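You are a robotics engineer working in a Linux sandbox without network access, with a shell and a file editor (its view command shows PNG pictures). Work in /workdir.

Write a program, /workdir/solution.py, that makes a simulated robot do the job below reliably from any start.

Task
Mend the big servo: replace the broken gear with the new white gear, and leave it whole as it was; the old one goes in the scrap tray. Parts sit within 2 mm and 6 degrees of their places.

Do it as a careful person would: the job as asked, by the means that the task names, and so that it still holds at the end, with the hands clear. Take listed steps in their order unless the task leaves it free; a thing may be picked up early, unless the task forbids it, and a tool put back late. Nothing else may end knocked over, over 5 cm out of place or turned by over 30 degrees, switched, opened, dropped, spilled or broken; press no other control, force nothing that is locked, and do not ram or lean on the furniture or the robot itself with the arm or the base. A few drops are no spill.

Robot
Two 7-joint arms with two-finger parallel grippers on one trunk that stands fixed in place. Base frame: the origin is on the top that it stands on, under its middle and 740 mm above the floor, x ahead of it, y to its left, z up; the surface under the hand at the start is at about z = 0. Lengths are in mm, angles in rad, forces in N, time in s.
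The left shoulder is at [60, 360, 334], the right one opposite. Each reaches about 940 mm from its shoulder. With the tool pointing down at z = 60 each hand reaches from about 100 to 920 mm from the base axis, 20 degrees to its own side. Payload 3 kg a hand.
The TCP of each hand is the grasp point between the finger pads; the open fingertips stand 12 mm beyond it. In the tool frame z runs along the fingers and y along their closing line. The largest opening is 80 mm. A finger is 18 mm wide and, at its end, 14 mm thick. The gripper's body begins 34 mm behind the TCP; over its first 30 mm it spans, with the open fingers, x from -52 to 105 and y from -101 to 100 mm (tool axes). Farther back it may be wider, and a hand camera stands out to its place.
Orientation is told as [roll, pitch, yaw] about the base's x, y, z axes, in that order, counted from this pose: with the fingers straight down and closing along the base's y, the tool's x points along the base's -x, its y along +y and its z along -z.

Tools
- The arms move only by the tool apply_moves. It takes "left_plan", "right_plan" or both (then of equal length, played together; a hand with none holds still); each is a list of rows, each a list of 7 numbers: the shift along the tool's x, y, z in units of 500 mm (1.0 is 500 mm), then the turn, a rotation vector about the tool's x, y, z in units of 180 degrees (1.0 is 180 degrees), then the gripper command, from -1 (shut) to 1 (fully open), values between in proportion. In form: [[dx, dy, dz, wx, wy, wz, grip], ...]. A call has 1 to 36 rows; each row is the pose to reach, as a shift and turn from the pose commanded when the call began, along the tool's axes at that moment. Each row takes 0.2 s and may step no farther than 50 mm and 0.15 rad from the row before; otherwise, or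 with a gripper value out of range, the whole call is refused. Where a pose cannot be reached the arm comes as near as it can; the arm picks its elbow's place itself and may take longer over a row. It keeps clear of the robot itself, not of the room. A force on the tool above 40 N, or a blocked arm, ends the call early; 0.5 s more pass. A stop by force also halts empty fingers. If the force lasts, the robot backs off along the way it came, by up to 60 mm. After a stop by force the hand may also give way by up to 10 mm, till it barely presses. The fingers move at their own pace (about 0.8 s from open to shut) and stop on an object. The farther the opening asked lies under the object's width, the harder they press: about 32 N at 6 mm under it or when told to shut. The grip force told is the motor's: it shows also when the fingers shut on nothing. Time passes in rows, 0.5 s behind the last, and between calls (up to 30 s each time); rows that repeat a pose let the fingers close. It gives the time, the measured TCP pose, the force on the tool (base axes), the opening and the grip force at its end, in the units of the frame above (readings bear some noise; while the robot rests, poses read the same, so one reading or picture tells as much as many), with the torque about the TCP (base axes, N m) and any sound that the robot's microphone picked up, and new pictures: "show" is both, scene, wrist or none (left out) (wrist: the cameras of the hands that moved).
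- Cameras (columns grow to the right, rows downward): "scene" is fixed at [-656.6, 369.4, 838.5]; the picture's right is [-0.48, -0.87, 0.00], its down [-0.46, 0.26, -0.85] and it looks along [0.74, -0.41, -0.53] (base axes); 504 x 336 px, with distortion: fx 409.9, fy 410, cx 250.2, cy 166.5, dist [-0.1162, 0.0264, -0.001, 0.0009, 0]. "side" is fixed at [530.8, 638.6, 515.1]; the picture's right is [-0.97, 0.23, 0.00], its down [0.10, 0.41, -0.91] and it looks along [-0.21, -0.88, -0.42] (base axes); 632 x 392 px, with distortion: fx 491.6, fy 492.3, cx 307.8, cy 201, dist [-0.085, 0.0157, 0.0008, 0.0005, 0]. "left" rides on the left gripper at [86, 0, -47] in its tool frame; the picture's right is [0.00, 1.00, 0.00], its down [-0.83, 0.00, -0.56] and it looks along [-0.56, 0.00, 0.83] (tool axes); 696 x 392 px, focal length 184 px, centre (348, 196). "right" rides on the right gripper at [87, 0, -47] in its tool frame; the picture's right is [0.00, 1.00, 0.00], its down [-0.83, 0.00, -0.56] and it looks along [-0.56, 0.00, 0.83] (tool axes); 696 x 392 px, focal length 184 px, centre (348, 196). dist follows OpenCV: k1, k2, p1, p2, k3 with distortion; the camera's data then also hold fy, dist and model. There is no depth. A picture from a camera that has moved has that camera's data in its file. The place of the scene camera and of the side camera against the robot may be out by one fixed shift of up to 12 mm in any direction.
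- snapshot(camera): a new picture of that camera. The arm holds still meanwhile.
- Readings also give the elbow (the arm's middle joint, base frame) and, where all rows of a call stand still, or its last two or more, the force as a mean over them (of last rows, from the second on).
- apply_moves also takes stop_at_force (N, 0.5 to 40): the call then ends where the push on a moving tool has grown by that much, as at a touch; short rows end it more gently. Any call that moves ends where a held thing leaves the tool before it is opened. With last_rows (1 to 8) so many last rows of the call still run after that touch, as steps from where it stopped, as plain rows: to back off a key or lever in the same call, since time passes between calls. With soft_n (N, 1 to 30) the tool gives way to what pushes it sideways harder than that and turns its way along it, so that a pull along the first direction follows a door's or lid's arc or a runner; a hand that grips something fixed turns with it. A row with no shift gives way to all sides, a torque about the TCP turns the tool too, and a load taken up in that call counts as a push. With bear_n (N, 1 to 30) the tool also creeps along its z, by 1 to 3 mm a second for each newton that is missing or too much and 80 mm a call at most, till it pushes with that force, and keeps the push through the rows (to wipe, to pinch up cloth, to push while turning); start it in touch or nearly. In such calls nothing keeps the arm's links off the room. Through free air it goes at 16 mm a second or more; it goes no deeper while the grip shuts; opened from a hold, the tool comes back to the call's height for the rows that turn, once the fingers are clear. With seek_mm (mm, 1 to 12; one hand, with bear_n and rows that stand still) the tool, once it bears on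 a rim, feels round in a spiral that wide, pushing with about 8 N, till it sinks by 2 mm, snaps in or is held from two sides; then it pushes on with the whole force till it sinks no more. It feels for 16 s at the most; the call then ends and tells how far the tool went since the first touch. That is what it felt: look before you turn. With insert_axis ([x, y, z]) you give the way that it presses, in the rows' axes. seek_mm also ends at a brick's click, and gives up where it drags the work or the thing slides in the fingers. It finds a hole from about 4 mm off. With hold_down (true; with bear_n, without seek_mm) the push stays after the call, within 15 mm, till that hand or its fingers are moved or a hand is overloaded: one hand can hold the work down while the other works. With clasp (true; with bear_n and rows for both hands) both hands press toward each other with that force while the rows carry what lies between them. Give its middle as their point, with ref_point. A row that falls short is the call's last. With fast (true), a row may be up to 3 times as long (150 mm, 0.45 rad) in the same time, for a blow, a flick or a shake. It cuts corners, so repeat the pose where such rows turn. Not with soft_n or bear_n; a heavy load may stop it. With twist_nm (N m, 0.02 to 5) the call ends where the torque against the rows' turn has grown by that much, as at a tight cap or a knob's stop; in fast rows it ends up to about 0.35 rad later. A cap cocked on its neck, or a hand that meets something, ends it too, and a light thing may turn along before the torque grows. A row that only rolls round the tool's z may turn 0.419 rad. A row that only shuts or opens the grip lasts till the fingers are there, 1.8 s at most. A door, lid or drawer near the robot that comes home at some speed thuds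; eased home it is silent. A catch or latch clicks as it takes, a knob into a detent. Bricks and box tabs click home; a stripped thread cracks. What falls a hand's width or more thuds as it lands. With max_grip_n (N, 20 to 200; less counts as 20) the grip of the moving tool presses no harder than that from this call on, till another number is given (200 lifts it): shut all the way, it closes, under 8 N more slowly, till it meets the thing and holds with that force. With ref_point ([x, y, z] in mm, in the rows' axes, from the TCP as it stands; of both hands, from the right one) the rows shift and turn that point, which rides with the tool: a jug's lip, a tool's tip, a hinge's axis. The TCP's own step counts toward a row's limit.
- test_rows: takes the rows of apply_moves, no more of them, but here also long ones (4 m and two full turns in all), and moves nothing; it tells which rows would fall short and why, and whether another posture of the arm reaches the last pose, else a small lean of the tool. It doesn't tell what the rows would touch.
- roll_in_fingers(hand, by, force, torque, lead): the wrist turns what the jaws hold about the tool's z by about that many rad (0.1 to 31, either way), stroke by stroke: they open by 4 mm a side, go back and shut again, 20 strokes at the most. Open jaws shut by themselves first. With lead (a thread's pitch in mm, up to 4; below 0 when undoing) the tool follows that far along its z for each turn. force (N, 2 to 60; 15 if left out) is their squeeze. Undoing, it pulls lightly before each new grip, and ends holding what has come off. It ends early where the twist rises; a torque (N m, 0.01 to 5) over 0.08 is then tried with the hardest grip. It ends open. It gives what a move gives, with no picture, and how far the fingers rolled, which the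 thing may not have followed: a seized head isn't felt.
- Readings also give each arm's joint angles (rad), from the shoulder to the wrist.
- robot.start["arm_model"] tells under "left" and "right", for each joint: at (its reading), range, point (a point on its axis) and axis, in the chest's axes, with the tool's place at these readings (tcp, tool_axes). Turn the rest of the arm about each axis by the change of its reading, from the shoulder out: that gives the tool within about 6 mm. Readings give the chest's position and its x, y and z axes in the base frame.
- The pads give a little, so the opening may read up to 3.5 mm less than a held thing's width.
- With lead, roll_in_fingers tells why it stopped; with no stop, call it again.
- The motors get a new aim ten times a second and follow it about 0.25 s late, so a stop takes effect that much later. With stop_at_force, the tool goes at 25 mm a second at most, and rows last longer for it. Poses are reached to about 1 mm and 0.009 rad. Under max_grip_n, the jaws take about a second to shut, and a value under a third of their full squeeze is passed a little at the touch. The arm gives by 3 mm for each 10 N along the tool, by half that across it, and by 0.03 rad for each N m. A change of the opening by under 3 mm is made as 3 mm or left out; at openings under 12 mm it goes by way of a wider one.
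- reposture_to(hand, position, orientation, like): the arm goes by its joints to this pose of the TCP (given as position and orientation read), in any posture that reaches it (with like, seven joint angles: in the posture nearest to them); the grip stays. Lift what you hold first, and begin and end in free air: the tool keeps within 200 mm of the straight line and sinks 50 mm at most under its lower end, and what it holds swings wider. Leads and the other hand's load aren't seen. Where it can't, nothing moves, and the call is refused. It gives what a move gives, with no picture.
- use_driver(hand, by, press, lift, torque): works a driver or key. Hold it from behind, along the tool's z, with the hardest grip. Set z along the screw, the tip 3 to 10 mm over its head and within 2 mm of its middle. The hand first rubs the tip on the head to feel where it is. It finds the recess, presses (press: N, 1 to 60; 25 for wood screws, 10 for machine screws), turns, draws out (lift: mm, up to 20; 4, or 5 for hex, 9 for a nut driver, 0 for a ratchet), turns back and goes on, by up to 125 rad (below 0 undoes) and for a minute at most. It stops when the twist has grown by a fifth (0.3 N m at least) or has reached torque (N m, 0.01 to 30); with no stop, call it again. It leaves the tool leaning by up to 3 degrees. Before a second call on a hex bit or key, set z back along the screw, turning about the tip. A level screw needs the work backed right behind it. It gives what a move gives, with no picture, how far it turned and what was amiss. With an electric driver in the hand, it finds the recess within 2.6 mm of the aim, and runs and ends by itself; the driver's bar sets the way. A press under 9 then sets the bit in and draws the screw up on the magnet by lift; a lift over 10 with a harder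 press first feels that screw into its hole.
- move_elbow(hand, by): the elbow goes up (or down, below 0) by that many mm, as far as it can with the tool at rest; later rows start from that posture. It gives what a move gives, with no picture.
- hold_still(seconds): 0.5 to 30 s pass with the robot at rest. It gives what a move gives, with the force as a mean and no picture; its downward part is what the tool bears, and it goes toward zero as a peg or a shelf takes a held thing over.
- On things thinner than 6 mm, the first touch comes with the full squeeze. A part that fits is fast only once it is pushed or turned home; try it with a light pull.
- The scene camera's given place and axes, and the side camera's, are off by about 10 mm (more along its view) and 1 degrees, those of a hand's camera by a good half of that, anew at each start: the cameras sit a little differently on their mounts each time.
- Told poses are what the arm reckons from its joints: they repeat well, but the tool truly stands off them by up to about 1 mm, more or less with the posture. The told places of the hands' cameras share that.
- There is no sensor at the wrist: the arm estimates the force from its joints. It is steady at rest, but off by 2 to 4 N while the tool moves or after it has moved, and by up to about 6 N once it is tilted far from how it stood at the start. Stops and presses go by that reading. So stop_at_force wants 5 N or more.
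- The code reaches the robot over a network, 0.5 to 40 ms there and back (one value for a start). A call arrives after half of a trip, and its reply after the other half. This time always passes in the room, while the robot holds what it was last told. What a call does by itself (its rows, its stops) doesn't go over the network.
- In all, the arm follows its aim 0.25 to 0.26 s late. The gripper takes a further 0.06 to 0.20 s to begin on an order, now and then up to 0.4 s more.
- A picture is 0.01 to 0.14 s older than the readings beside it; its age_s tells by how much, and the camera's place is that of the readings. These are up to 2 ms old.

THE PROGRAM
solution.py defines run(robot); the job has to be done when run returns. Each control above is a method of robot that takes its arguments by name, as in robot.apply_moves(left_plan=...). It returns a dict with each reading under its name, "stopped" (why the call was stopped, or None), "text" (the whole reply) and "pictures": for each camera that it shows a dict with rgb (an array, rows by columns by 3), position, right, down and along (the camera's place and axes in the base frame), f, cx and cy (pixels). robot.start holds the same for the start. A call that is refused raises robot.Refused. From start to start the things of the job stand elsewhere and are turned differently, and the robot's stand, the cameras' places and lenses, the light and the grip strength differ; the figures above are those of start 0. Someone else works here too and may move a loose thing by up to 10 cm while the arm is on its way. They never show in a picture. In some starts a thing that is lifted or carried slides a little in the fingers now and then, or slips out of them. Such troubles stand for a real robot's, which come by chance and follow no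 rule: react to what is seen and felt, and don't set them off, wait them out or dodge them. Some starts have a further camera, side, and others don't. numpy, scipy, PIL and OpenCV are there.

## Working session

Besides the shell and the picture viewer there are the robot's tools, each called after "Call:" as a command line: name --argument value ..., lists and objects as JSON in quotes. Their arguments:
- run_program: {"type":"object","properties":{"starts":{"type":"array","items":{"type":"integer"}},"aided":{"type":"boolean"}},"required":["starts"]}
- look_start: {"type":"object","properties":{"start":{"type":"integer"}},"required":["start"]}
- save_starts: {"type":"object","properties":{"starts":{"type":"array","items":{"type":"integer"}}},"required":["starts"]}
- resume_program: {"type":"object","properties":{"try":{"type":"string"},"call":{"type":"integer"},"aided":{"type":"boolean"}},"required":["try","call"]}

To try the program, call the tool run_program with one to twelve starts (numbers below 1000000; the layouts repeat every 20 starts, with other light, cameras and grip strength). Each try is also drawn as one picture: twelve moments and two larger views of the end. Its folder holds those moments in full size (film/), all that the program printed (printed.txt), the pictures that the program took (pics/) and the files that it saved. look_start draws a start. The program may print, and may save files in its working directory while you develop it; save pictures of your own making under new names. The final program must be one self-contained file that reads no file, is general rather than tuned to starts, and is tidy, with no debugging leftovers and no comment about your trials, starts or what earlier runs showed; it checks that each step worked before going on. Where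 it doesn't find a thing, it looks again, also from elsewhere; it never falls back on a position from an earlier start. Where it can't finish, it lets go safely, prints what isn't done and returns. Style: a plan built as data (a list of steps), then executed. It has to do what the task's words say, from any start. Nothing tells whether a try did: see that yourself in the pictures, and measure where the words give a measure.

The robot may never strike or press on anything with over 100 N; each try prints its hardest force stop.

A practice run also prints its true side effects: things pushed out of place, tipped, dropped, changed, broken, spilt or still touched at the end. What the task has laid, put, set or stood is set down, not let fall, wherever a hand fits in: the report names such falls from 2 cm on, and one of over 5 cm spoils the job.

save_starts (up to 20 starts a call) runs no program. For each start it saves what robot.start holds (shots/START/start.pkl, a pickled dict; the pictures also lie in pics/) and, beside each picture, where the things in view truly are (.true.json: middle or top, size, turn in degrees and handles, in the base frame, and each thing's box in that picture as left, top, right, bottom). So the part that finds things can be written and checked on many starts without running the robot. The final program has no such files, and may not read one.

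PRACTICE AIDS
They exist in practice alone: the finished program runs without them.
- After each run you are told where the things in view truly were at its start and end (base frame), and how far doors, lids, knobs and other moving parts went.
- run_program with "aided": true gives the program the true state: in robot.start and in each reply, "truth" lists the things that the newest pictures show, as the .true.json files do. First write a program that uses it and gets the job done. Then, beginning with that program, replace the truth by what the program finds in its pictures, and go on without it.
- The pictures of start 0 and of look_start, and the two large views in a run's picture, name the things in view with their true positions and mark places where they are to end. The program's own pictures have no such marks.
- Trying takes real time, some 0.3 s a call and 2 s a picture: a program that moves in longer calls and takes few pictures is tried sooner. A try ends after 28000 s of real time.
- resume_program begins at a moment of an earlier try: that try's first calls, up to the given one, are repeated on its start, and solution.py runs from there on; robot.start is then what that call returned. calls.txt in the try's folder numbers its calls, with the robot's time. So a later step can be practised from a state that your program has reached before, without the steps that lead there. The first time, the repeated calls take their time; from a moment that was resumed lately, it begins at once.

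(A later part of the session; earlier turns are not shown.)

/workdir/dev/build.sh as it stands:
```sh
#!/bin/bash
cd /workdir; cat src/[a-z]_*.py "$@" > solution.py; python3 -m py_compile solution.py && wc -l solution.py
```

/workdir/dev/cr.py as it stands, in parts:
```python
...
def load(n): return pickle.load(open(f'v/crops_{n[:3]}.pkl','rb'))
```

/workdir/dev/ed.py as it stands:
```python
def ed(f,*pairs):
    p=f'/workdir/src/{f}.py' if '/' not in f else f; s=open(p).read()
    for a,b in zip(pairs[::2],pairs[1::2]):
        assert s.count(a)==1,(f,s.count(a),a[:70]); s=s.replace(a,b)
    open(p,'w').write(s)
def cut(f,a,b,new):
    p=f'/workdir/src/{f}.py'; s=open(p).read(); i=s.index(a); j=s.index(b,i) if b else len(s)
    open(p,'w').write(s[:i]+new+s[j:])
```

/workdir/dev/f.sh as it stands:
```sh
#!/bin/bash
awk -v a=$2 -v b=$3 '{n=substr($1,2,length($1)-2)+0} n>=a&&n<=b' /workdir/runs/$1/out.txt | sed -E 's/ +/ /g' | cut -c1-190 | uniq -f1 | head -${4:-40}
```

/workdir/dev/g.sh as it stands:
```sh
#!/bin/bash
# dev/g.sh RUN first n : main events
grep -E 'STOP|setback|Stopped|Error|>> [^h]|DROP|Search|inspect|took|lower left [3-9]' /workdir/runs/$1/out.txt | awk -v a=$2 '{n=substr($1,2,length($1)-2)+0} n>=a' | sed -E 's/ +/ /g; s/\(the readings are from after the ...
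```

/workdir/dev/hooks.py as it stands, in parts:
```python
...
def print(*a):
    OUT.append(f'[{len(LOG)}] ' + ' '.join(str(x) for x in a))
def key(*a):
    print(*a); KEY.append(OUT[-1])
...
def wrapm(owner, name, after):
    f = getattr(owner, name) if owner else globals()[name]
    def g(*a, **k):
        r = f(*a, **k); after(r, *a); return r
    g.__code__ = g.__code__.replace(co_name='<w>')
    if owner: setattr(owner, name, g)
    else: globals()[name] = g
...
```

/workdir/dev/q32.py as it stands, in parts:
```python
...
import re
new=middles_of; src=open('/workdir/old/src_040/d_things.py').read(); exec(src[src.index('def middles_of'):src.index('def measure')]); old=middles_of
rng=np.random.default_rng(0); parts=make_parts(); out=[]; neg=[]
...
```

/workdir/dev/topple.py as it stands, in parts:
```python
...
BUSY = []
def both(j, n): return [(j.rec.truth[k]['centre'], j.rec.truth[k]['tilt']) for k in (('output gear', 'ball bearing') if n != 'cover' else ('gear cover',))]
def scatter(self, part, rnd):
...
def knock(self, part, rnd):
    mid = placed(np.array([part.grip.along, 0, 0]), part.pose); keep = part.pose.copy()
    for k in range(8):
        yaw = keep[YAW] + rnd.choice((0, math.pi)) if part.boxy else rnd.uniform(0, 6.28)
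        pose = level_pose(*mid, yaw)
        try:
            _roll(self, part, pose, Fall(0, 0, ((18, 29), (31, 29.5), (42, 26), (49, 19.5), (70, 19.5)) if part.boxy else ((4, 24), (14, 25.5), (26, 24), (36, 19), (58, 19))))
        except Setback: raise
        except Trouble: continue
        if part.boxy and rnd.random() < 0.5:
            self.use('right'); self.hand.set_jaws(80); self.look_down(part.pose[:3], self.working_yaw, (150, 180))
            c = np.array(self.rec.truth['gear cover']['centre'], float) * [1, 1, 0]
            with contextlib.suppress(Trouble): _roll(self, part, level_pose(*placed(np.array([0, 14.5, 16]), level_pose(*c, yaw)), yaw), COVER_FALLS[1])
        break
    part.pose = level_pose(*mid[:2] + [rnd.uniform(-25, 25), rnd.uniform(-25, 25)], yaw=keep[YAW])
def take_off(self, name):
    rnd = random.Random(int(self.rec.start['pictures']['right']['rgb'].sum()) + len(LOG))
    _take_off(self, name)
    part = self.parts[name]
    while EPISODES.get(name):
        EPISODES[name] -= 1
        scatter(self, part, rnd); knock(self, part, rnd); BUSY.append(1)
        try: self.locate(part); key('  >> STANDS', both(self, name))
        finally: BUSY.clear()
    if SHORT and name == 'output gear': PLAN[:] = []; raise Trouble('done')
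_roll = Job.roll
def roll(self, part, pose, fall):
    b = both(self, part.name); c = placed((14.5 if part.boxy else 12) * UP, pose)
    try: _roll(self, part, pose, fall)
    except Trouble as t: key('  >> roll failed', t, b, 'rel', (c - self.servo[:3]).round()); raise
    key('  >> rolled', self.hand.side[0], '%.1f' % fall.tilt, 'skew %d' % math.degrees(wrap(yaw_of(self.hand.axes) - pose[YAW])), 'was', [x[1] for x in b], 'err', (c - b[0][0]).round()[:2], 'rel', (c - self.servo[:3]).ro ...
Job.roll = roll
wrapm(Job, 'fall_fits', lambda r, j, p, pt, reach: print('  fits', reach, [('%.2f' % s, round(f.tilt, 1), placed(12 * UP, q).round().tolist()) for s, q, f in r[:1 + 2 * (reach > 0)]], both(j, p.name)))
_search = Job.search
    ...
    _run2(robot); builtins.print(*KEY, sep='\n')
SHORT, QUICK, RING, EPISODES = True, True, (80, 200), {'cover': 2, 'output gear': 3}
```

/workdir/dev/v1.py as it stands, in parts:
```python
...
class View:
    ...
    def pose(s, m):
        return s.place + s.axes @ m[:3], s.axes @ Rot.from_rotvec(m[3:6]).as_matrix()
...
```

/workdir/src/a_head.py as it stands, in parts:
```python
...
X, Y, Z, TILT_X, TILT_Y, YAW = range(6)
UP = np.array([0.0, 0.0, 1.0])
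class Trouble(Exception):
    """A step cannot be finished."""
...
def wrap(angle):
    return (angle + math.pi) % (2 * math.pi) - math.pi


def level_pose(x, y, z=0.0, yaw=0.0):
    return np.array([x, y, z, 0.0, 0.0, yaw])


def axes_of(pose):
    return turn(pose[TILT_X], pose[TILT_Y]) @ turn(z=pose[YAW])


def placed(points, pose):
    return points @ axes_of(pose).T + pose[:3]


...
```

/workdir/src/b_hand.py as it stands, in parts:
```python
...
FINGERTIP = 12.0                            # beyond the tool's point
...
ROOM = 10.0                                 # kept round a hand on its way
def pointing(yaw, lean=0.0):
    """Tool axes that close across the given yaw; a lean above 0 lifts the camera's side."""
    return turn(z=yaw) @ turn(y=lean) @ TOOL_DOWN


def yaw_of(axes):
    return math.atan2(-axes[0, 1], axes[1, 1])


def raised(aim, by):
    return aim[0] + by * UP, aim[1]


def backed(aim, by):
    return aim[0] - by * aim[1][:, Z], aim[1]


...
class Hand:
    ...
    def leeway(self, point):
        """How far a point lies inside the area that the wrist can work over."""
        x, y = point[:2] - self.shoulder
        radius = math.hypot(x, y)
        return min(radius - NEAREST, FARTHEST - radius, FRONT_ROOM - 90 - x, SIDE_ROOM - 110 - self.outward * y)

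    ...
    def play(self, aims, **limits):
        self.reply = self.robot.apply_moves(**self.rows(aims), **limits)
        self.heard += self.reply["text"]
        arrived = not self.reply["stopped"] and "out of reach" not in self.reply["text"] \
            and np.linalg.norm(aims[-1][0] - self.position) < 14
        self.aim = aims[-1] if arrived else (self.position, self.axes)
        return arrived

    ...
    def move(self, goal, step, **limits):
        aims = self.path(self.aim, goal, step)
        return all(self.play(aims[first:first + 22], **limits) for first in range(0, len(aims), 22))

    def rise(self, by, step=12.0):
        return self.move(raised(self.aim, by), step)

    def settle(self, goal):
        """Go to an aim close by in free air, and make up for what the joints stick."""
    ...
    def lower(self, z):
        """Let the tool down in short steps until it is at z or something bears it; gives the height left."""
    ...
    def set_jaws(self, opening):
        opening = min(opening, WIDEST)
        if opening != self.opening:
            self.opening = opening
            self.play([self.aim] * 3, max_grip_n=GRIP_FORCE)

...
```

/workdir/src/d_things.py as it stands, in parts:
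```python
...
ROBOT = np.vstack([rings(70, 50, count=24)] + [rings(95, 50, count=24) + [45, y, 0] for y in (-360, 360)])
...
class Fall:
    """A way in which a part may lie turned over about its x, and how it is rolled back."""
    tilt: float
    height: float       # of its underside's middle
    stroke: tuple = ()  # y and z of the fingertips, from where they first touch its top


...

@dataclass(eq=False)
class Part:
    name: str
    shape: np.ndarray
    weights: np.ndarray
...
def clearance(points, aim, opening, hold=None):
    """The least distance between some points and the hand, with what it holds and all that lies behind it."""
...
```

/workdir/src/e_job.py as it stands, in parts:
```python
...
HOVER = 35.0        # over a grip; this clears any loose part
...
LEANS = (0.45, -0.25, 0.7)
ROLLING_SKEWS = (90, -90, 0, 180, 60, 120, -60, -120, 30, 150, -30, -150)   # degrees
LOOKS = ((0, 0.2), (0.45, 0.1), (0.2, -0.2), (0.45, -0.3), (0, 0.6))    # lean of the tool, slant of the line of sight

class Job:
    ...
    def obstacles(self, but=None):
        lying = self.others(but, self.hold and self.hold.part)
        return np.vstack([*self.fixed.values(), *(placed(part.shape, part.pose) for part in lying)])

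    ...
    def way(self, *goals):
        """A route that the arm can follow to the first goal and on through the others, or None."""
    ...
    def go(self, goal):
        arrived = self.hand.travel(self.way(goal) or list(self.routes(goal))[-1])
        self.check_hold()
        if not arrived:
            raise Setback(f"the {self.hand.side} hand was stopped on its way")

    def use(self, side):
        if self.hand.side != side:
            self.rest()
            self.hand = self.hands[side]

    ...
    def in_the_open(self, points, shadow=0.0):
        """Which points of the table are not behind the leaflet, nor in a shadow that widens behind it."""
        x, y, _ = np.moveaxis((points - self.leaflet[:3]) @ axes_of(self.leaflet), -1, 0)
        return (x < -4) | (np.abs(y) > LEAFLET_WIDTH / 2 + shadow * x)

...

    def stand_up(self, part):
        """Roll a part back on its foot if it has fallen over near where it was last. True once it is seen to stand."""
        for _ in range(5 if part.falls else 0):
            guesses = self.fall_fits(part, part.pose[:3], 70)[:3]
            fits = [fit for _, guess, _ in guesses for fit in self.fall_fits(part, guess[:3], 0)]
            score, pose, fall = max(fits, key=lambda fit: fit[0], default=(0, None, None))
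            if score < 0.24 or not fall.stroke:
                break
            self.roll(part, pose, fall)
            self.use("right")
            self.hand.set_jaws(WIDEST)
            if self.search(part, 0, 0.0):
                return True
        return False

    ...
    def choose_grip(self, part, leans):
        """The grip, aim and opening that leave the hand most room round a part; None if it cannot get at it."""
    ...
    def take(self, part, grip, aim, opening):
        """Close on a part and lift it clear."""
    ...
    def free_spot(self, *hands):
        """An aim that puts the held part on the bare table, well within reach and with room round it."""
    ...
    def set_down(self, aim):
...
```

```bash
cd /workdir && cat > dev/q54.py <<'E'
import pickle,sys,numpy as np
run,name=sys.argv[1],sys.argv[2]; L=pickle.load(open(f'runs/{run}/log.pkl','rb'))
for i in range(int(sys.argv[3]),int(sys.argv[4])+1):
    e=L[i-1]; s=e['side']; t={x['name']:x for x in e.get('truth') or []}
    if e['call']=='snapshot': continue
    print(i,e[s+'_position'],np.round(e[s+'_contact_force']),[(t[k]['centre'],t[k]['tilt']) for k in name.split(',') if k in t],'/'.join(e['stack'][-3:-1]),(e['stopped'] or '')[-40:])
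E
python3 dev/q54.py 056_start360 'gear cover' 364 374; python3 dev/q54.py 056_start360 'gear cover' 252 259;  python3 dev/q54.py 056_start369 'gear cover' 322 330; dev/g.sh 056_start377 0 20 150; grep STOP runs/056_start360/out.txt
```

```text
364 [388.5, -306.2, 46.2] [ 2. -0.  5.] [([378.0, -291.0, 16.0], 90)] rise/move 
365 [389.2, -305.9, 44.4] [2. 0. 7.] [([378.0, -291.0, 16.0], 90)] rise/move 
366 [389.3, -306.0, 44.3] [ 1.  0. 11.] [([378.0, -292.0, 16.0], 90)] rise/move 
367 [389.4, -306.1, 44.2] [ 2. -1. 14.] [([378.0, -292.0, 16.0], 90)] rise/move 
368 [388.0, -306.6, 44.3] [ 1. -1.  7.] [([378.0, -292.0, 16.0], 90)] rise/move 
369 [388.2, -306.5, 44.2] [ 1. -0.  9.] [([378.0, -292.0, 16.0], 90)] roll/move 
370 [395.8, -316.7, 43.7] [1. 1. 6.] [([383.0, -297.0, 20.0], 67)] roll/move 
371 [401.6, -325.8, 38.8] [ 0. -0.  1.] [([376.0, -289.0, 17.0], 94)] roll/move 
372 [406.5, -331.6, 32.4] [1. 1. 0.] [([379.0, -293.0, 16.0], 90)] roll/move 
373 [418.6, -348.5, 32.3] [0. 0. 2.] [([379.0, -293.0, 16.0], 90)] roll/move 
374 [418.8, -348.6, 67.1] [1. 1. 1.] [([379.0, -293.0, 16.0], 90)] rise/move 
252 [372.2, -283.1, 41.2] [-0. -1.  8.] [([362.0, -269.0, 15.0], 180)] rise/move 
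253 [372.2, -283.1, 41.3] [ 1. -1.  3.] [([362.0, -269.0, 15.0], 180)] rise/move 
254 [372.2, -283.1, 41.2] [ 0. -1.  5.] [([362.0, -269.0, 15.0], 180)] roll/move 
255 [378.9, -292.1, 39.6] [ 1. -1.  5.] [([366.0, -275.0, 20.0], 157)] roll/move 
256 [383.3, -298.4, 33.1] [1. 1. 2.] [([370.0, -280.0, 22.0], 132)] roll/move 
257 [386.9, -303.2, 26.5] [-0.  1.  2.] [([375.0, -287.0, 19.0], 105)] roll/move 
258 [399.0, -320.6, 26.3] [ 0. -0.  1.] [([377.0, -290.0, 16.0], 90)] roll/move 
259 [398.9, -320.3, 61.6] [ 2. -1.  1.] [([377.0, -290.0, 16.0], 90)] rise/move 
322 [91.7, 110.8, 44.4] [-1.  0.  9.] [([97.0, 93.0, 16.0], 90)] rise/move 
323 [91.8, 110.8, 44.4] [-1.  1. 11.] [([97.0, 93.0, 16.0], 90)] rise/move 
324 [91.7, 110.0, 44.4] [1. 1. 4.] [([97.0, 93.0, 16.0], 90)] rise/move 
325 [91.6, 110.5, 44.3] [0. 0. 9.] [([97.0, 93.0, 16.0], 89)] roll/move 
326 [87.8, 122.8, 43.6] [ 0. -0.  3.] [([94.0, 100.0, 21.0], 66)] roll/move 
327 [83.3, 133.1, 39.5] [ 0. -0.  3.] [([97.0, 91.0, 16.0], 90)] roll/move 
328 [81.1, 139.3, 32.8] [-0.  1.  3.] [([97.0, 91.0, 16.0], 90)] roll/move 
329 [74.2, 159.6, 33.2] [-1.  1.  2.] [([97.0, 91.0, 16.0], 90)] roll/move 
330 [74.1, 159.5, 67.9] [1. 2. 1.] [([97.0, 91.0, 16.0], 90)] rise/move 
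[42] inspect white gear True (279.7 169.2 5.7 | 0 0 90.1) true (280 169 6 | 0 -78)
[59] took disc right w 33.1 [-0.1 -0. 14.2]
[60] STOP stopped in row 11 (right hand): the held thing left the tool [275.7, -74.5, 64.7] take_off/take_off/set_down/go/travel/play
[60] setback: the disc slipped from the fingers
[68] inspect disc False guess (275.7 -74.5 0.0 | 0 0 23.6) true (265 -58 0 | 0 -121)
[78] inspect disc True (265.2 -58.3 0.1 | 0 0 13.7) true (265 -58 0 | 0 -121)
[101] took disc right w 33.1 [ 4. 0. 14.4]
[116] inspect disc True (380.1 260.2 0.6 | 0 0 89.7) true (380 260 0 | 0 -45)
[133] took disc right w 33.1 [ 0.2 -0. 13.9]
[147] inspect disc True (380.5 260.1 0.6 | 0 0 90.0) true (380 260 0 | 0 -45)
[169] took cover right w 31.6 [17. -0. 23.5]
[183] inspect cover True (263.4 -119.4 0.2 | 0 0 -1.6) true (263 -120 0 | 0 179)
[187] inspect cover True (263.1 -119.6 1.3 | 0 0 -1.7) true (263 -120 0 | 0 179)
[204] took cover right w 31.2 [17.5 -0. 23.7]
[220] inspect cover True (252.1 -140.8 1.1 | 0 0 44.6) true (252 -141 0 | 0 -135)
[236] lower left 6.2 [ 276.8 -141.2 41.4] [-1. 0.9 -0.2]
[261] lower left 7.5 [ 288.1 -153.9 44.5] [0.2 0.3 1.4]
[273] inspect cover False guess (271.9 -129.7 0.0 | 0 0 44.6) true (278 -166 0 | 180 -125)
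[279] inspect cover False guess (277.1 -162.6 0.0 | 0 0 44.6) true (278 -166 0 | 180 -125)
[279] >> Search cover 0 False
[140]    STOP e tool passed its limit at 40 N (the readings are from after the stop) [335.7, -231.0, 25.7] take_off/scatter/set_down/lower/rise/move/play
```

```bash
cd /workdir && python3 dev/q54.py 056_start360 'gear cover' 132 143; python3 - <<'E'
exec(open('dev/ed.py').read())
cut('d_things', "    stroke: tuple = ()", "\n\n@dataclass(eq=False)\nclass Part", '''    strokes: tuple = () # y and z of the fingertips, from where they first touch its top; the shorter way first


SIDE_STROKE = np.array([(-4, 32), (6, 34), (16, 33.5), (25, 30), (32, 25), (54, 25)])
RIM_STROKE = np.array([(18, 29), (29, 27.5), (37, 22.5), (43, 16), (64, 16)])
OUTPUT_FALLS = Fall(0, 0), Fall(2.04, 13.5, ([(-4, 24.5), (26, 24.5), (44, 24.5)],))
COVER_FALLS = (Fall(0, 0), Fall(math.pi / 2, 16, (SIDE_STROKE, SIDE_STROKE * [-1, 1] - [29, 0])),
               Fall(math.pi, 29, (RIM_STROKE, RIM_STROKE * [-1, 1])))
''')
cut('e_job', "    def roll(", "    def stand_up(", '''    def choose_stroke(self, part, pose, fall):
        """The aims at which one of the hands can roll a fallen part back; that hand is then in use."""
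        points, foot = self.obstacles(but=part), level_pose(*pose[:2], pose[Z] - fall.height, pose[YAW])
        options = []
        for (rank, stroke), skew in itertools.product(enumerate(fall.strokes), np.radians(range(0, 360, 30))):
            aims = [(placed(np.array([0, y, z + FINGERTIP]), foot), pointing(pose[YAW] + skew)) for y, z in stroke]
            room = min(clearance(points, aim, 0) for aim in aims)
            if room > 3:
                options.append((rank * (100 if fall.tilt < 3 else 0) + 10 * abs(math.cos(skew)) - min(room, 40), aims))
        options.sort(key=lambda option: option[0])
        for side, (_, aims) in itertools.product(self.hands, options):
            self.use(side)
            if self.way(raised(aims[0], HOVER), *aims):
                return aims
        raise Trouble(f"no hand gets at the fallen {part.name}")

    def roll(self, part, aims):
        """Press the shut fingers on a fallen part and draw them along, so that it tips over."""
        hand, first = self.hand, aims[0][0]
        self.go(raised(aims[0], HOVER))
        hand.set_jaws(0)
        if hand.move(raised(aims[0], 10), 5.0, stop_at_force=10) and hand.settle(raised(aims[0], 8)) \\
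                and abs(hand.lower(first[Z] - 7) - 7) < 4:
            shift = hand.aim[0] - first - 2 * UP
            all(hand.move((point + shift, axes), 3.0, stop_at_force=20) for point, axes in aims)
        hand.rise(HOVER)
        part.pose = level_pose(*aims[1][0][:2], yaw=part.pose[YAW])

''')
ed('e_job', "ROLLING_SKEWS = (90, -90, 0, 180, 60, 120, -60, -120, 30, 150, -30, -150)   # degrees\n", "",
 "range(5 if part.falls else 0)", "range(6 if part.falls else 0)", "not fall.stroke:", "not fall.strokes:", "self.roll(part, pose, fall)", "self.roll(part, self.choose_stroke(part, pose, fall))")
ed('dev/topple.py', "_roll(self, part, pose, Fall(0, 0, ((18, 29), (31, 29.5), (42, 26), (49, 19.5), (70, 19.5)) if part.boxy else ((4, 24), (14, 25.5), (26, 24), (36, 19), (58, 19))))",
 "self.roll(part, _choose(self, part, pose, Fall(0, 0, [((18, 29), (31, 29.5), (42, 26), (49, 19.5), (70, 19.5)) if part.boxy else ((4, 24), (14, 25.5), (26, 24), (36, 19), (58, 19))])))",
 "_roll(self, part, level_pose(*placed(np.array([0, 14.5, 16]), level_pose(*c, yaw)), yaw), COVER_FALLS[1])",
 "self.roll(part, _choose(self, part, level_pose(*placed(np.array([0, 14.5, 16]), level_pose(*c, yaw)), yaw), Fall(1.57, 16, [SIDE_STROKE])))")
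s=open('dev/topple.py').read(); i=s.index('_roll = Job.roll'); j=s.index("wrapm(Job, 'fall_fits'")
s=s[:i]+'''_choose = Job.choose_stroke
def choose(self, part, pose, fall):
    b = both(self, part.name); c = placed((14.5 if part.boxy else 12) * UP, pose)
    try: aims = _choose(self, part, pose, fall)
    except Trouble as t: key('  >> roll failed', t, b, 'rel', (c - self.servo[:3]).round()); raise
    key('  >> roll', self.hand.side[0], '%.1f' % fall.tilt, 'dir %+.0f' % np.sign((aims[1][0] - aims[0][0]) @ axes_of(pose * [1, 1, 1, 0, 0, 1])[:, 1]), 'skew %d' % math.degrees(wrap(yaw_of(aims[0][1]) - pose[YAW])), 'was', [x[1] for x in b], 'err', (c - b[0][0]).round()[:2], 'rel', (c - self.servo[:3]).round()[:2])
    return aims
Job.choose_stroke = choose
'''+s[j:]
open('dev/topple.py','w').write(s)
E
dev/build.sh dev/hooks.py dev/topple.py
```

```text
132 [379.6, -239.9, 29.6] [ 1. -0.  0.] [([380.0, -241.0, 18.0], 0)] rise/move 
133 [379.5, -239.5, 60.8] [-0. -1.  0.] [([379.0, -240.0, 50.0], 0)] rise/move 
134 [335.6, -231.6, 59.1] [2. 0. 3.] [([335.0, -232.0, 48.0], 0)] go/travel 
135 [335.6, -231.6, 33.6] [-1. -0.  3.] [([335.0, -232.0, 22.0], 0)] set_down/move 
136 [335.4, -231.7, 31.1] [-0. -1.  3.] [([335.0, -232.0, 20.0], 0)] rise/move 
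137 [335.5, -231.6, 29.6] [-0.  1.  3.] [([335.0, -232.0, 18.0], 0)] rise/move 
138 [335.7, -231.5, 27.1] [ 0. -1.  4.] [([335.0, -232.0, 16.0], 0)] rise/move 
139 [335.9, -231.4, 25.8] [-7. -2. 27.] [([336.0, -232.0, 15.0], 0)] rise/move 
140 [335.7, -231.0, 25.7] [-0. -0.  4.] [([335.0, -231.0, 15.0], 0)] rise/move e commanded pose is now the measured one
141 [335.7, -231.0, 25.7] [0. 0. 2.] [([335.0, -231.0, 15.0], 0)] rise/move 
142 [335.7, -231.0, 25.7] [0. 0. 2.] [([335.0, -231.0, 15.0], 0)] let_go/set_jaws 
143 [335.3, -231.7, 60.4] [ 2. -0.  2.] [([335.0, -231.0, 15.0], 0)] rise/move 
1635 solution.py
```

Call:
run_program --starts '[360,369,385,377]' --aided true

```text
start 360: the program ran to its end; ended at 1224 s after 1213 calls; force stops 1, the hardest at 40 N; side effects: none; picture: runs/057_start360/film.png
truly, at the start (base frame, mm): white gear middle [265.0, 83.0, 11.0], turned -77.0 degrees; gear cover middle [253.0, -50.0, 63.0], turned -90.0 degrees; servo disc middle [253.0, -67.0, 84.0], turned -90.0 degrees; scrap tray top [108.0, -111.0, 4.0], turned 113.0 degrees; servo leaflet middle [563.0, -43.0, 133.0], turned -73.0 degrees
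truly, at the end (base frame, mm): black gear middle [253.0, -48.0, 53.0], turned -90.0 degrees; white gear middle [265.0, 83.0, 11.0], turned -77.0 degrees; brass gear middle [253.0, -48.0, 63.0], turned -90.0 degrees; output gear middle [153.0, 53.0, 12.0], turned 150.0 degrees; ball bearing middle [153.0, 53.0, 8.0], turned 147.0 degrees; gear cover middle [252.0, -245.0, 15.0], turned 138.0 degrees; servo disc middle [380.0, -140.0, 5.0], turned -90.0 degrees; broken gear middle [253.0, -67.0, 58.0], turned -90.0 degrees; scrap tray top [108.0, -111.0, 4.0], turned 113.0 degrees; number six rib middle [487.0, 383.0, 18.0], turned -180.0 degrees; number three rib middle [454.0, 376.0, 18.0], turned -180.0 degrees
calls 898 cpu 168 setbacks 0 | [888] Stopped: done. Not done: 
[244]   >> roll r 3.1 dir +1 skew 90 was [180] err [-1.  1.] rel [ 101. -193.]
[301]   >> roll r 1.6 dir +1 skew 90 was [90] err [1. 1.] rel [  91. -169.]
[330]   >> STANDS [([332.0, -212.0, 15.0], 0)]
[479]   >> roll l 3.1 dir +1 skew 90 was [180] err [ 1. -0.] rel [  34. -142.]
[541]   >> roll l 1.6 dir +1 skew 90 was [90] err [-1. -1.] rel [  14. -163.]
[605]   >> roll l 1.6 dir +1 skew 90 was [90] err [ 2. -2.] rel [  17. -165.]
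[638]   >> STANDS [([252.0, -245.0, 15.0], 0)]
[740]   >> STANDS [([320.0, 52.0, 12.0], 0), ([320.0, 53.0, 8.0], 0)]
[819]   >> STANDS [([384.0, -103.0, 12.0], 0), ([384.0, -103.0, 8.0], 0)]
[888]   >> STANDS [([153.0, 53.0, 12.0], 0), ([153.0, 53.0, 8.0], 0)]

start 369: the program ran to its end; ended at 627 s after 976 calls; force stops 0; side effects: none; picture: runs/057_start369/film.png
truly, at the start (base frame, mm): white gear middle [255.0, 143.0, 15.0], turned -65.0 degrees; gear cover middle [203.0, 0.0, 63.0], turned -90.0 degrees; servo disc middle [203.0, -17.0, 84.0], turned -90.0 degrees; scrap tray top [148.0, -212.0, 4.0], turned -78.0 degrees; servo leaflet middle [460.0, -32.0, 133.0], turned -96.0 degrees; number six rib middle [437.0, 433.0, 18.0], turned -180.0 degrees; number three rib middle [404.0, 426.0, 18.0], turned -180.0 degrees
truly, at the end (base frame, mm): white gear middle [255.0, 143.0, 15.0], turned -65.0 degrees; gear cover middle [104.0, 181.0, 15.0], turned -96.0 degrees; servo disc middle [280.0, -100.0, 5.0], turned 178.0 degrees; scrap tray top [148.0, -212.0, 4.0], turned -78.0 degrees; number four rib middle [173.0, 428.0, 18.0], turned -180.0 degrees; number seven rib middle [206.0, 435.0, 18.0], turned -180.0 degrees; number two rib middle [239.0, 424.0, 18.0], turned -180.0 degrees; number nine rib middle [272.0, 440.0, 18.0], turned -180.0 degrees; number five rib middle [305.0, 431.0, 18.0], turned -180.0 degrees; number one rib middle [338.0, 422.0, 18.0], turned -180.0 degrees; scrap tray middle [148.0, -212.0, 10.0], turned -78.0 degrees; number eight rib middle [371.0, 437.0, 18.0], turned -180.0 degrees; number three rib middle [404.0, 426.0, 18.0], turned -180.0 degrees
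calls 454 cpu 85 setbacks 0 | [454]    >> right hand out of reach, approached as far as the arm can: row 1 (row 1: the arm would meet the ot
[216]   >> roll r 1.6 dir +1 skew 90 was [90] err [ 1. -0.] rel [-106.  141.]
[246]   >> STANDS [([84.0, 145.0, 15.0], 0)]
[371]   >> roll r 1.6 dir +1 skew 0 was [90] err [ 3. -1.] rel [-102.  198.]

start 385: the program ran to its end; ended at 1063 s after 1029 calls; force stops 0; side effects: none; picture: runs/057_start385/film.png
truly, at the start (base frame, mm): white gear middle [228.0, 162.0, 11.0], turned -97.0 degrees; gear cover middle [253.0, 0.0, 63.0], turned -90.0 degrees; servo disc middle [253.0, -17.0, 84.0], turned -90.0 degrees; scrap tray top [173.0, -208.0, 4.0], turned -80.0 degrees; servo leaflet middle [531.0, -56.0, 133.0], turned -104.0 degrees
truly, at the end (base frame, mm): white gear middle [228.0, 162.0, 11.0], turned -97.0 degrees; brass gear middle [253.0, 2.0, 63.0], turned -90.0 degrees; output gear middle [99.0, 108.0, 12.0], turned 56.0 degrees; ball bearing middle [99.0, 108.0, 8.0], turned 56.0 degrees; gear cover middle [295.0, -141.0, 15.0], turned -52.0 degrees; servo disc middle [161.0, 120.0, 5.0], turned -90.0 degrees; broken gear middle [253.0, -17.0, 58.0], turned -90.0 degrees; scrap tray top [173.0, -208.0, 4.0], turned -80.0 degrees; number six rib middle [487.0, 433.0, 18.0], turned -180.0 degrees
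calls 753 cpu 133 setbacks 0 | [746] Stopped: done. Not done: 
[207]   >> roll r 1.6 dir +1 skew 30 was [90] err [1. 2.] rel [  67. -127.]
[238]   >> STANDS [([333.0, -121.0, 15.0], 0)]
[378]   >> roll l 3.1 dir -1 skew 0 was [180] err [0. 0.] rel [   5. -153.]
[439]   >> roll r 1.6 dir +1 skew 90 was [90] err [2. 1.] rel [  26. -136.]
[467]   >> STANDS [([295.0, -141.0, 15.0], 0)]
[604]   >> STANDS [([362.0, -5.0, 12.0], 0), ([362.0, -5.0, 8.0], 0)]
[668]   >> STANDS [([166.0, 44.0, 12.0], 0), ([166.0, 44.0, 8.0], 0)]
[746]   >> STANDS [([99.0, 108.0, 12.0], 0), ([99.0, 108.0, 8.0], 0)]

start 377: the program ran to its end; ended at 1107 s after 1123 calls; force stops 0; side effects: none; picture: runs/057_start377/film.png
truly, at the start (base frame, mm): white gear middle [280.0, 169.0, 11.0], turned -78.0 degrees; gear cover middle [203.0, 0.0, 63.0], turned -90.0 degrees; servo disc middle [203.0, -17.0, 84.0], turned -90.0 degrees; scrap tray top [192.0, -244.0, 4.0], turned -52.0 degrees; servo leaflet middle [471.0, -92.0, 133.0], turned -99.0 degrees
truly, at the end (base frame, mm): white gear middle [280.0, 169.0, 11.0], turned -78.0 degrees; brass gear middle [203.0, 2.0, 63.0], turned -90.0 degrees; output gear middle [325.0, 82.0, 12.0], turned -177.0 degrees; gear cover middle [266.0, 66.0, 19.0], turned -121.0 degrees; servo disc middle [299.0, -100.0, 5.0], turned 178.0 degrees; broken gear middle [203.0, -17.0, 58.0], turned -90.0 degrees; scrap tray top [192.0, -244.0, 4.0], turned -52.0 degrees
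calls 806 cpu 160 setbacks 0 | [800] Stopped: done. Not done: 
[226]   >> roll r 3.1 dir -1 skew 180 was [180] err [ 1. -0.] rel [111.  37.]
[290]   >> roll r 1.6 dir +1 skew 0 was [90] err [3. 3.] rel [118.  66.]
[316]   >> STANDS [([326.0, 76.0, 15.0], 0)]
[413]   >> roll r 1.6 dir -1 skew 0 was [90] err [1. 0.] rel [105.  28.]
[475]   >> roll r 3.1 dir -1 skew 0 was [180] err [-1. -1.] rel [94. 41.]
[536]   >> roll r 1.6 dir +1 skew -180 was [90] err [0. 3.] rel [77. 64.]
[566]   >> STANDS [([266.0, 66.0, 19.0], 21)]
[661]   >> STANDS [([88.0, 107.0, 12.0], 0), ([88.0, 107.0, 8.0], 0)]
[731]   >> STANDS [([123.0, 144.0, 12.0], 0), ([123.0, 144.0, 8.0], 0)]
[800]   >> STANDS [([325.0, 82.0, 12.0], 0), ([325.0, 82.0, 8.0], 0)]
```

```bash
cd /workdir && dev/f.sh 057_start369 368 460 24 | cut -c1-230; python3 dev/q54.py 057_start360 'output gear' 716 730 | cut -c1-110;  python3 dev/q54.py 057_start360 'gear cover' 552 562 | cut -c1-110
```

```text
[371] fits 0 [('0.60', 1.6, [100.0, 186.0, 16.0])] [([98.0, 182.0, 16.0], 90)]
[371] test 34 (row 24: the arm would meet the robot's body
[371] test 26 (row 22: the arm would meet the robot's body
[371] test 13 (row 4: the arm would meet the robot's body
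[371] test 28 (row 20: the arm would meet the robot's body
[371] test 30 (row 26: the arm would meet the robot's body
[371] test 24 (row 22: the arm would meet the robot's body
[371] test 13 (row 3: the arm would meet the robot's body
[371] test 31 (row 22: the arm would meet the robot's body
[371] test 19 (row 13: the arm would meet the robot's body
[371] test 28 (row 24: the arm would meet the robot's body
[371] test 21 (row 5: the arm would meet the robot's body
[371] >> roll r 1.6 dir +1 skew 0 was [90] err [ 3. -1.] rel [-102. 198.]
[371] test 14 (row 5: the arm would meet the robot's body
[386] lower left 7.5 [ 90.8 181.2 44.6] [-1.7 -1.1 2.7]
[388] MOVED gear cover [98.0, 182.0, 16.0] -> [91.0, 182.0, 16.0] tilt 90 tcp [80.3, 182.2, 44.4] take_off/locate/stand_up/roll/move/play
[390] MOVED gear cover [91.0, 182.0, 16.0] -> [85.0, 183.0, 19.0] tilt 75 tcp [61.8, 184.5, 44.4] take_off/locate/stand_up/roll/move/play
[391] MOVED gear cover [85.0, 183.0, 19.0] -> [80.0, 184.0, 21.0] tilt 57 tcp [52.4, 186.2, 41.7] take_off/locate/stand_up/roll/move/play
[392] MOVED gear cover [80.0, 184.0, 21.0] -> [73.0, 184.0, 15.0] tilt 0 tcp [33.1, 186.2, 35.5] take_off/locate/stand_up/roll/move/play
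[393] >> right hand out of reach, approached as far as the arm can: row 1 (row 1: the arm would meet the other arm; short by 7.0 mm and 0.0 rad)
[394] MOVED gear cover [73.0, 184.0, 15.0] -> [104.0, 181.0, 15.0] tilt 0 tcp [33.1, 185.9, 39.3] take_off/locate/stand_up/set_jaws/play
[394] test 18 (row 1: the arm would meet the other arm
[395] >> right hand out of reach, approached as far as the arm can: row 1 (row 1: the arm would meet the other arm; short by 15.0 mm and 0.0 rad)
[396] >> right hand out of reach, approached as far as the arm can: row 1 (row 1: the arm would meet the other arm; short by 8.0 mm and 0.0 rad)
716 [324.3, 22.3, 39.5] [-1. -1.  3.] [([325.0, 18.0, 12.0], 0)] rise/move 
717 [324.5, 22.6, 38.1] [-1. -1.  4.] [([325.0, 18.0, 12.0], 0)] rise/move 
718 [324.1, 22.7, 35.5] [ 0. -2.  4.] [([325.0, 18.0, 12.0], 0)] rise/move 
719 [324.2, 22.9, 35.5] [-1. -3. 11.] [([325.0, 18.0, 12.0], 0)] rise/move 
720 [324.4, 23.2, 35.4] [-1. -3. 13.] [([325.0, 18.0, 12.0], 0)] rise/move 
721 [323.8, 22.3, 35.5] [ 1. -1.  7.] [([325.0, 18.0, 12.0], 0)] rise/move 
722 [324.0, 22.8, 35.4] [-1. -2.  9.] [([325.0, 18.0, 12.0], 0)] roll/move 
723 [322.0, 32.8, 35.4] [ 1. -1.  3.] [([323.0, 27.0, 12.0], 0)] roll/move 
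724 [319.9, 43.8, 35.4] [ 0. -3.  7.] [([322.0, 37.0, 12.0], 0)] roll/move 
725 [318.9, 54.7, 35.5] [-0. -4. 20.] [([321.0, 48.0, 12.0], 0)] roll/move 
726 [318.0, 60.5, 35.5] [ 0. -2.  2.] [([320.0, 52.0, 12.0], 0)] roll/move row's line, as far along as the too
727 [318.7, 60.0, 71.0] [-0. -1.  1.] [([320.0, 52.0, 12.0], 0)] rise/move 
728 [318.6, 60.0, 70.8] [-1. -0.  1.] [([320.0, 52.0, 12.0], 0)] locate/set_jaws 
729 [363.9, 38.8, 75.9] [-0. -1.  1.] [([320.0, 52.0, 12.0], 0)] go/travel 
730 [410.8, 10.1, 75.0] [ 1. -0.  4.] [([320.0, 52.0, 12.0], 0)] go/travel 
552 [259.9, -237.0, 48.0] [ 1. -0. -0.] [([268.0, -228.0, 16.0], 90)] rise/move 
553 [259.9, -237.2, 46.5] [1. 0. 0.] [([268.0, -228.0, 16.0], 90)] rise/move 
554 [259.9, -237.4, 44.2] [1. 1. 1.] [([268.0, -228.0, 16.0], 90)] rise/move 
555 [260.0, -237.7, 43.9] [2. 0. 5.] [([268.0, -228.0, 16.0], 90)] rise/move 
556 [259.8, -237.8, 43.8] [2. 1. 6.] [([268.0, -228.0, 16.0], 90)] rise/move 
557 [259.8, -237.7, 43.9] [1. 1. 1.] [([268.0, -228.0, 16.0], 90)] rise/move 
558 [260.0, -237.9, 43.9] [1. 1. 5.] [([268.0, -229.0, 16.0], 90)] roll/move 
559 [253.4, -245.0, 45.7] [2. 2. 3.] [([265.0, -232.0, 19.0], 74)] roll/move 
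560 [246.0, -251.5, 43.7] [ 0.  1. -0.] [([268.0, -229.0, 16.0], 90)] roll/move 
561 [239.9, -258.6, 40.5] [2. 0. 1.] [([268.0, -229.0, 16.0], 90)] roll/move 
562 [235.2, -263.7, 35.1] [2. 1. 0.] [([268.0, -229.0, 16.0], 90)] roll/move 
```

```bash
cd /workdir && python3 - <<'E'
exec(open('dev/ed.py').read())
ed('e_job', "        points, foot = self.obstacles(but=part), level_pose(*pose[:2], pose[Z] - fall.height, pose[YAW])\n        options = []\n",
"        points, options = np.vstack([self.obstacles(but=part), ROBOT + 300 * UP]), []\n        foot = level_pose(*pose[:2], pose[Z] - fall.height, pose[YAW])\n",
"self.way(raised(aims[0], HOVER), *aims):", "self.way(raised(aims[0], HOVER), *aims, raised(aims[-1], HOVER)):",
"first - 2 * UP", "first - 3 * UP", "3.0, stop_at_force=20)", "3.0, stop_at_force=25)")
ed('dev/topple.py', "def take_off(self, name):", '''def tip(self, part, rnd):
    hand = self.hand
    for k in range(4):
        choice = self.choose_grip(part, (-0.4,))
        if choice and self.hand.leeway(part.pose[:3]) > 90: break
        scatter(self, part, rnd)
    else: key('  >> no grip'); return
    self.take(part, *choice)
    for k in range(4000):
        r, a = rnd.uniform(RING[0], RING[0] + 20 + k / 15), rnd.uniform(0, 6.28)
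        goal = self.servo[:3] + [r * math.cos(a), r * math.sin(a) + 17, 44], pointing(rnd.uniform(-3.14, 3.14), 1.1)
        if self.in_the_open(goal[0] + [50, 0, 0], 1.2) and self.room(self.obstacles(), goal) > ROOM and hand.leeway(backed(goal, 207)[0]) > 60 and self.way(goal): break
    else: key('  >> no tipping aim'); self.set_down(self.free_spot()); return
    self.go(goal); hand.set_jaws(24); hand.play([hand.aim] * 5); self.hold = None; hand.rise(50)
    part.pose = level_pose(*goal[0][:2] + [rnd.uniform(-35, 35), rnd.uniform(-35, 35)], yaw=part.pose[YAW])
def take_off(self, name):''',
"        scatter(self, part, rnd); knock(self, part, rnd); BUSY.append(1)\n",
"        if part.boxy: scatter(self, part, rnd); knock(self, part, rnd)\n        else: tip(self, part, rnd)\n        BUSY.append(1)\n",
"{'cover': 2, 'output gear': 3}", "{'cover': 0, 'output gear': 4}")
E
dev/build.sh dev/hooks.py dev/topple.py
```

```text
1652 solution.py
```

Call:
run_program --starts '[360,369,385,377]' --aided true

```text
start 360: the program ran to its end; ended at 283 s after 296 calls; force stops 0; side effects: none; picture: runs/058_start360/film.png
truly, at the start (base frame, mm): white gear middle [265.0, 83.0, 11.0], turned -77.0 degrees; gear cover middle [253.0, -50.0, 63.0], turned -90.0 degrees; servo disc middle [253.0, -67.0, 84.0], turned -90.0 degrees; scrap tray top [108.0, -111.0, 4.0], turned 113.0 degrees; servo leaflet middle [563.0, -43.0, 133.0], turned -73.0 degrees
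truly, at the end (base frame, mm): black gear middle [253.0, -48.0, 53.0], turned -90.0 degrees; white gear middle [265.0, 83.0, 11.0], turned -77.0 degrees; brass gear middle [253.0, -48.0, 63.0], turned -90.0 degrees; output gear middle [169.0, -4.0, 8.0], turned 20.0 degrees; ball bearing middle [169.0, -5.0, 9.0], turned 25.0 degrees; gear cover middle [380.0, -241.0, 15.0], turned -90.0 degrees; servo disc middle [380.0, -141.0, 5.0], turned -90.0 degrees; broken gear middle [253.0, -67.0, 58.0], turned -89.0 degrees; scrap tray top [108.0, -111.0, 4.0], turned 113.0 degrees; number six rib middle [487.0, 383.0, 18.0], turned -180.0 degrees; number three rib middle [454.0, 376.0, 18.0], turned -180.0 degrees
calls 212 cpu 36 setbacks 0 | [205] Stopped: no hand gets at the fallen output gear. Not done: take the output gear off; take the brass gear
[205]   >> roll failed no hand gets at the fallen output gear [([169.0, -4.0, 8.0], 117), ([169.0, -5.0, 9.0], 123)] rel [-84.  63.   8.]

start 369: the program ran to its end; ended at 653 s after 847 calls; force stops 0; side effects: none; picture: runs/058_start369/film.png
truly, at the start (base frame, mm): white gear middle [255.0, 143.0, 15.0], turned -65.0 degrees; gear cover middle [203.0, 0.0, 63.0], turned -90.0 degrees; servo disc middle [203.0, -17.0, 84.0], turned -90.0 degrees; scrap tray top [148.0, -212.0, 4.0], turned -78.0 degrees; servo leaflet middle [460.0, -32.0, 133.0], turned -96.0 degrees; number six rib middle [437.0, 433.0, 18.0], turned -180.0 degrees; number three rib middle [404.0, 426.0, 18.0], turned -180.0 degrees
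truly, at the end (base frame, mm): white gear middle [255.0, 143.0, 15.0], turned -65.0 degrees; brass gear middle [203.0, 2.0, 63.0], turned -90.0 degrees; output gear middle [-12.0, 121.0, 8.0], turned 98.0 degrees; gear cover middle [80.0, 181.0, 15.0], turned -90.0 degrees; servo disc middle [280.0, -100.0, 5.0], turned 178.0 degrees; scrap tray top [148.0, -212.0, 4.0], turned -78.0 degrees
calls 454 cpu 57 setbacks 1 | [445] Stopped: no hand gets at the fallen output gear. Not done: take the output gear off; take the brass gear
[339]   >> no tipping aim
[353]   >> STANDS [([341.0, 300.0, 12.0], 0), ([340.0, 300.0, 8.0], 0)]
[445]   >> roll failed no hand gets at the fallen output gear [([-12.0, 121.0, 8.0], 117), ([-11.0, 120.0, 9.0], 122)] rel [-215.  138.    8.]

start 385: the program ran to its end; ended at 280 s after 288 calls; force stops 1, the hardest at 40 N; side effects: none; picture: runs/058_start385/film.png
truly, at the start (base frame, mm): white gear middle [228.0, 162.0, 11.0], turned -97.0 degrees; gear cover middle [253.0, 0.0, 63.0], turned -90.0 degrees; servo disc middle [253.0, -17.0, 84.0], turned -90.0 degrees; scrap tray top [173.0, -208.0, 4.0], turned -80.0 degrees; servo leaflet middle [531.0, -56.0, 133.0], turned -104.0 degrees
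truly, at the end (base frame, mm): white gear middle [228.0, 162.0, 11.0], turned -97.0 degrees; brass gear middle [253.0, 2.0, 63.0], turned -91.0 degrees; output gear middle [325.0, 15.0, 8.0], turned -175.0 degrees; gear cover middle [300.0, -140.0, 15.0], turned -90.0 degrees; servo disc middle [160.0, 120.0, 5.0], turned -90.0 degrees; broken gear middle [253.0, -17.0, 58.0], turned -89.0 degrees; scrap tray top [173.0, -208.0, 4.0], turned -80.0 degrees; number six rib middle [487.0, 433.0, 18.0], turned -180.0 degrees
calls 208 cpu 35 setbacks 0 | [198] Stopped: no hand gets at the fallen output gear. Not done: take the output gear off; take the brass gear
[198]   >> roll failed no hand gets at the fallen output gear [([325.0, 15.0, 8.0], 117), ([324.0, 13.0, 9.0], 121)] rel [74. 31.  8.]

start 377: the program ran to its end; ended at 760 s after 770 calls; force stops 0; side effects: none; picture: runs/058_start377/film.png
truly, at the start (base frame, mm): white gear middle [280.0, 169.0, 11.0], turned -78.0 degrees; gear cover middle [203.0, 0.0, 63.0], turned -90.0 degrees; servo disc middle [203.0, -17.0, 84.0], turned -90.0 degrees; scrap tray top [192.0, -244.0, 4.0], turned -52.0 degrees; servo leaflet middle [471.0, -92.0, 133.0], turned -99.0 degrees
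truly, at the end (base frame, mm): white gear middle [280.0, 169.0, 11.0], turned -78.0 degrees; brass gear middle [203.0, 2.0, 63.0], turned -90.0 degrees; output gear middle [271.0, 13.0, 12.0], turned -105.0 degrees; gear cover middle [399.0, 280.0, 15.0], turned -90.0 degrees; servo disc middle [300.0, -100.0, 5.0], turned 165.0 degrees; broken gear middle [203.0, -17.0, 58.0], turned -90.0 degrees; scrap tray top [192.0, -244.0, 4.0], turned -52.0 degrees
calls 552 cpu 99 setbacks 6 | [546] Stopped: too many setbacks. Not done: take the output gear off; take the brass gear off; put the broken 
[209]   >> roll r 2.0 dir +1 skew 0 was [117, 124] err [ 2. -1.] rel [77. 53.]
[235]   >> STANDS [([276.0, 23.0, 12.0], 0), ([276.0, 23.0, 8.0], 0)]
[307]   >> roll r 2.0 dir +1 skew 0 was [117, 123] err [ 1. -1.] rel [93. 47.]
[332]   >> STANDS [([295.0, 10.0, 12.0], 0), ([295.0, 10.0, 8.0], 0)]
[402]   >> roll r 2.0 dir +1 skew 0 was [117, 123] err [-2.  0.] rel [68. 50.]
[427]   >> STANDS [([271.0, 13.0, 12.0], 0), ([277.0, 45.0, 3.0], 180)]
```

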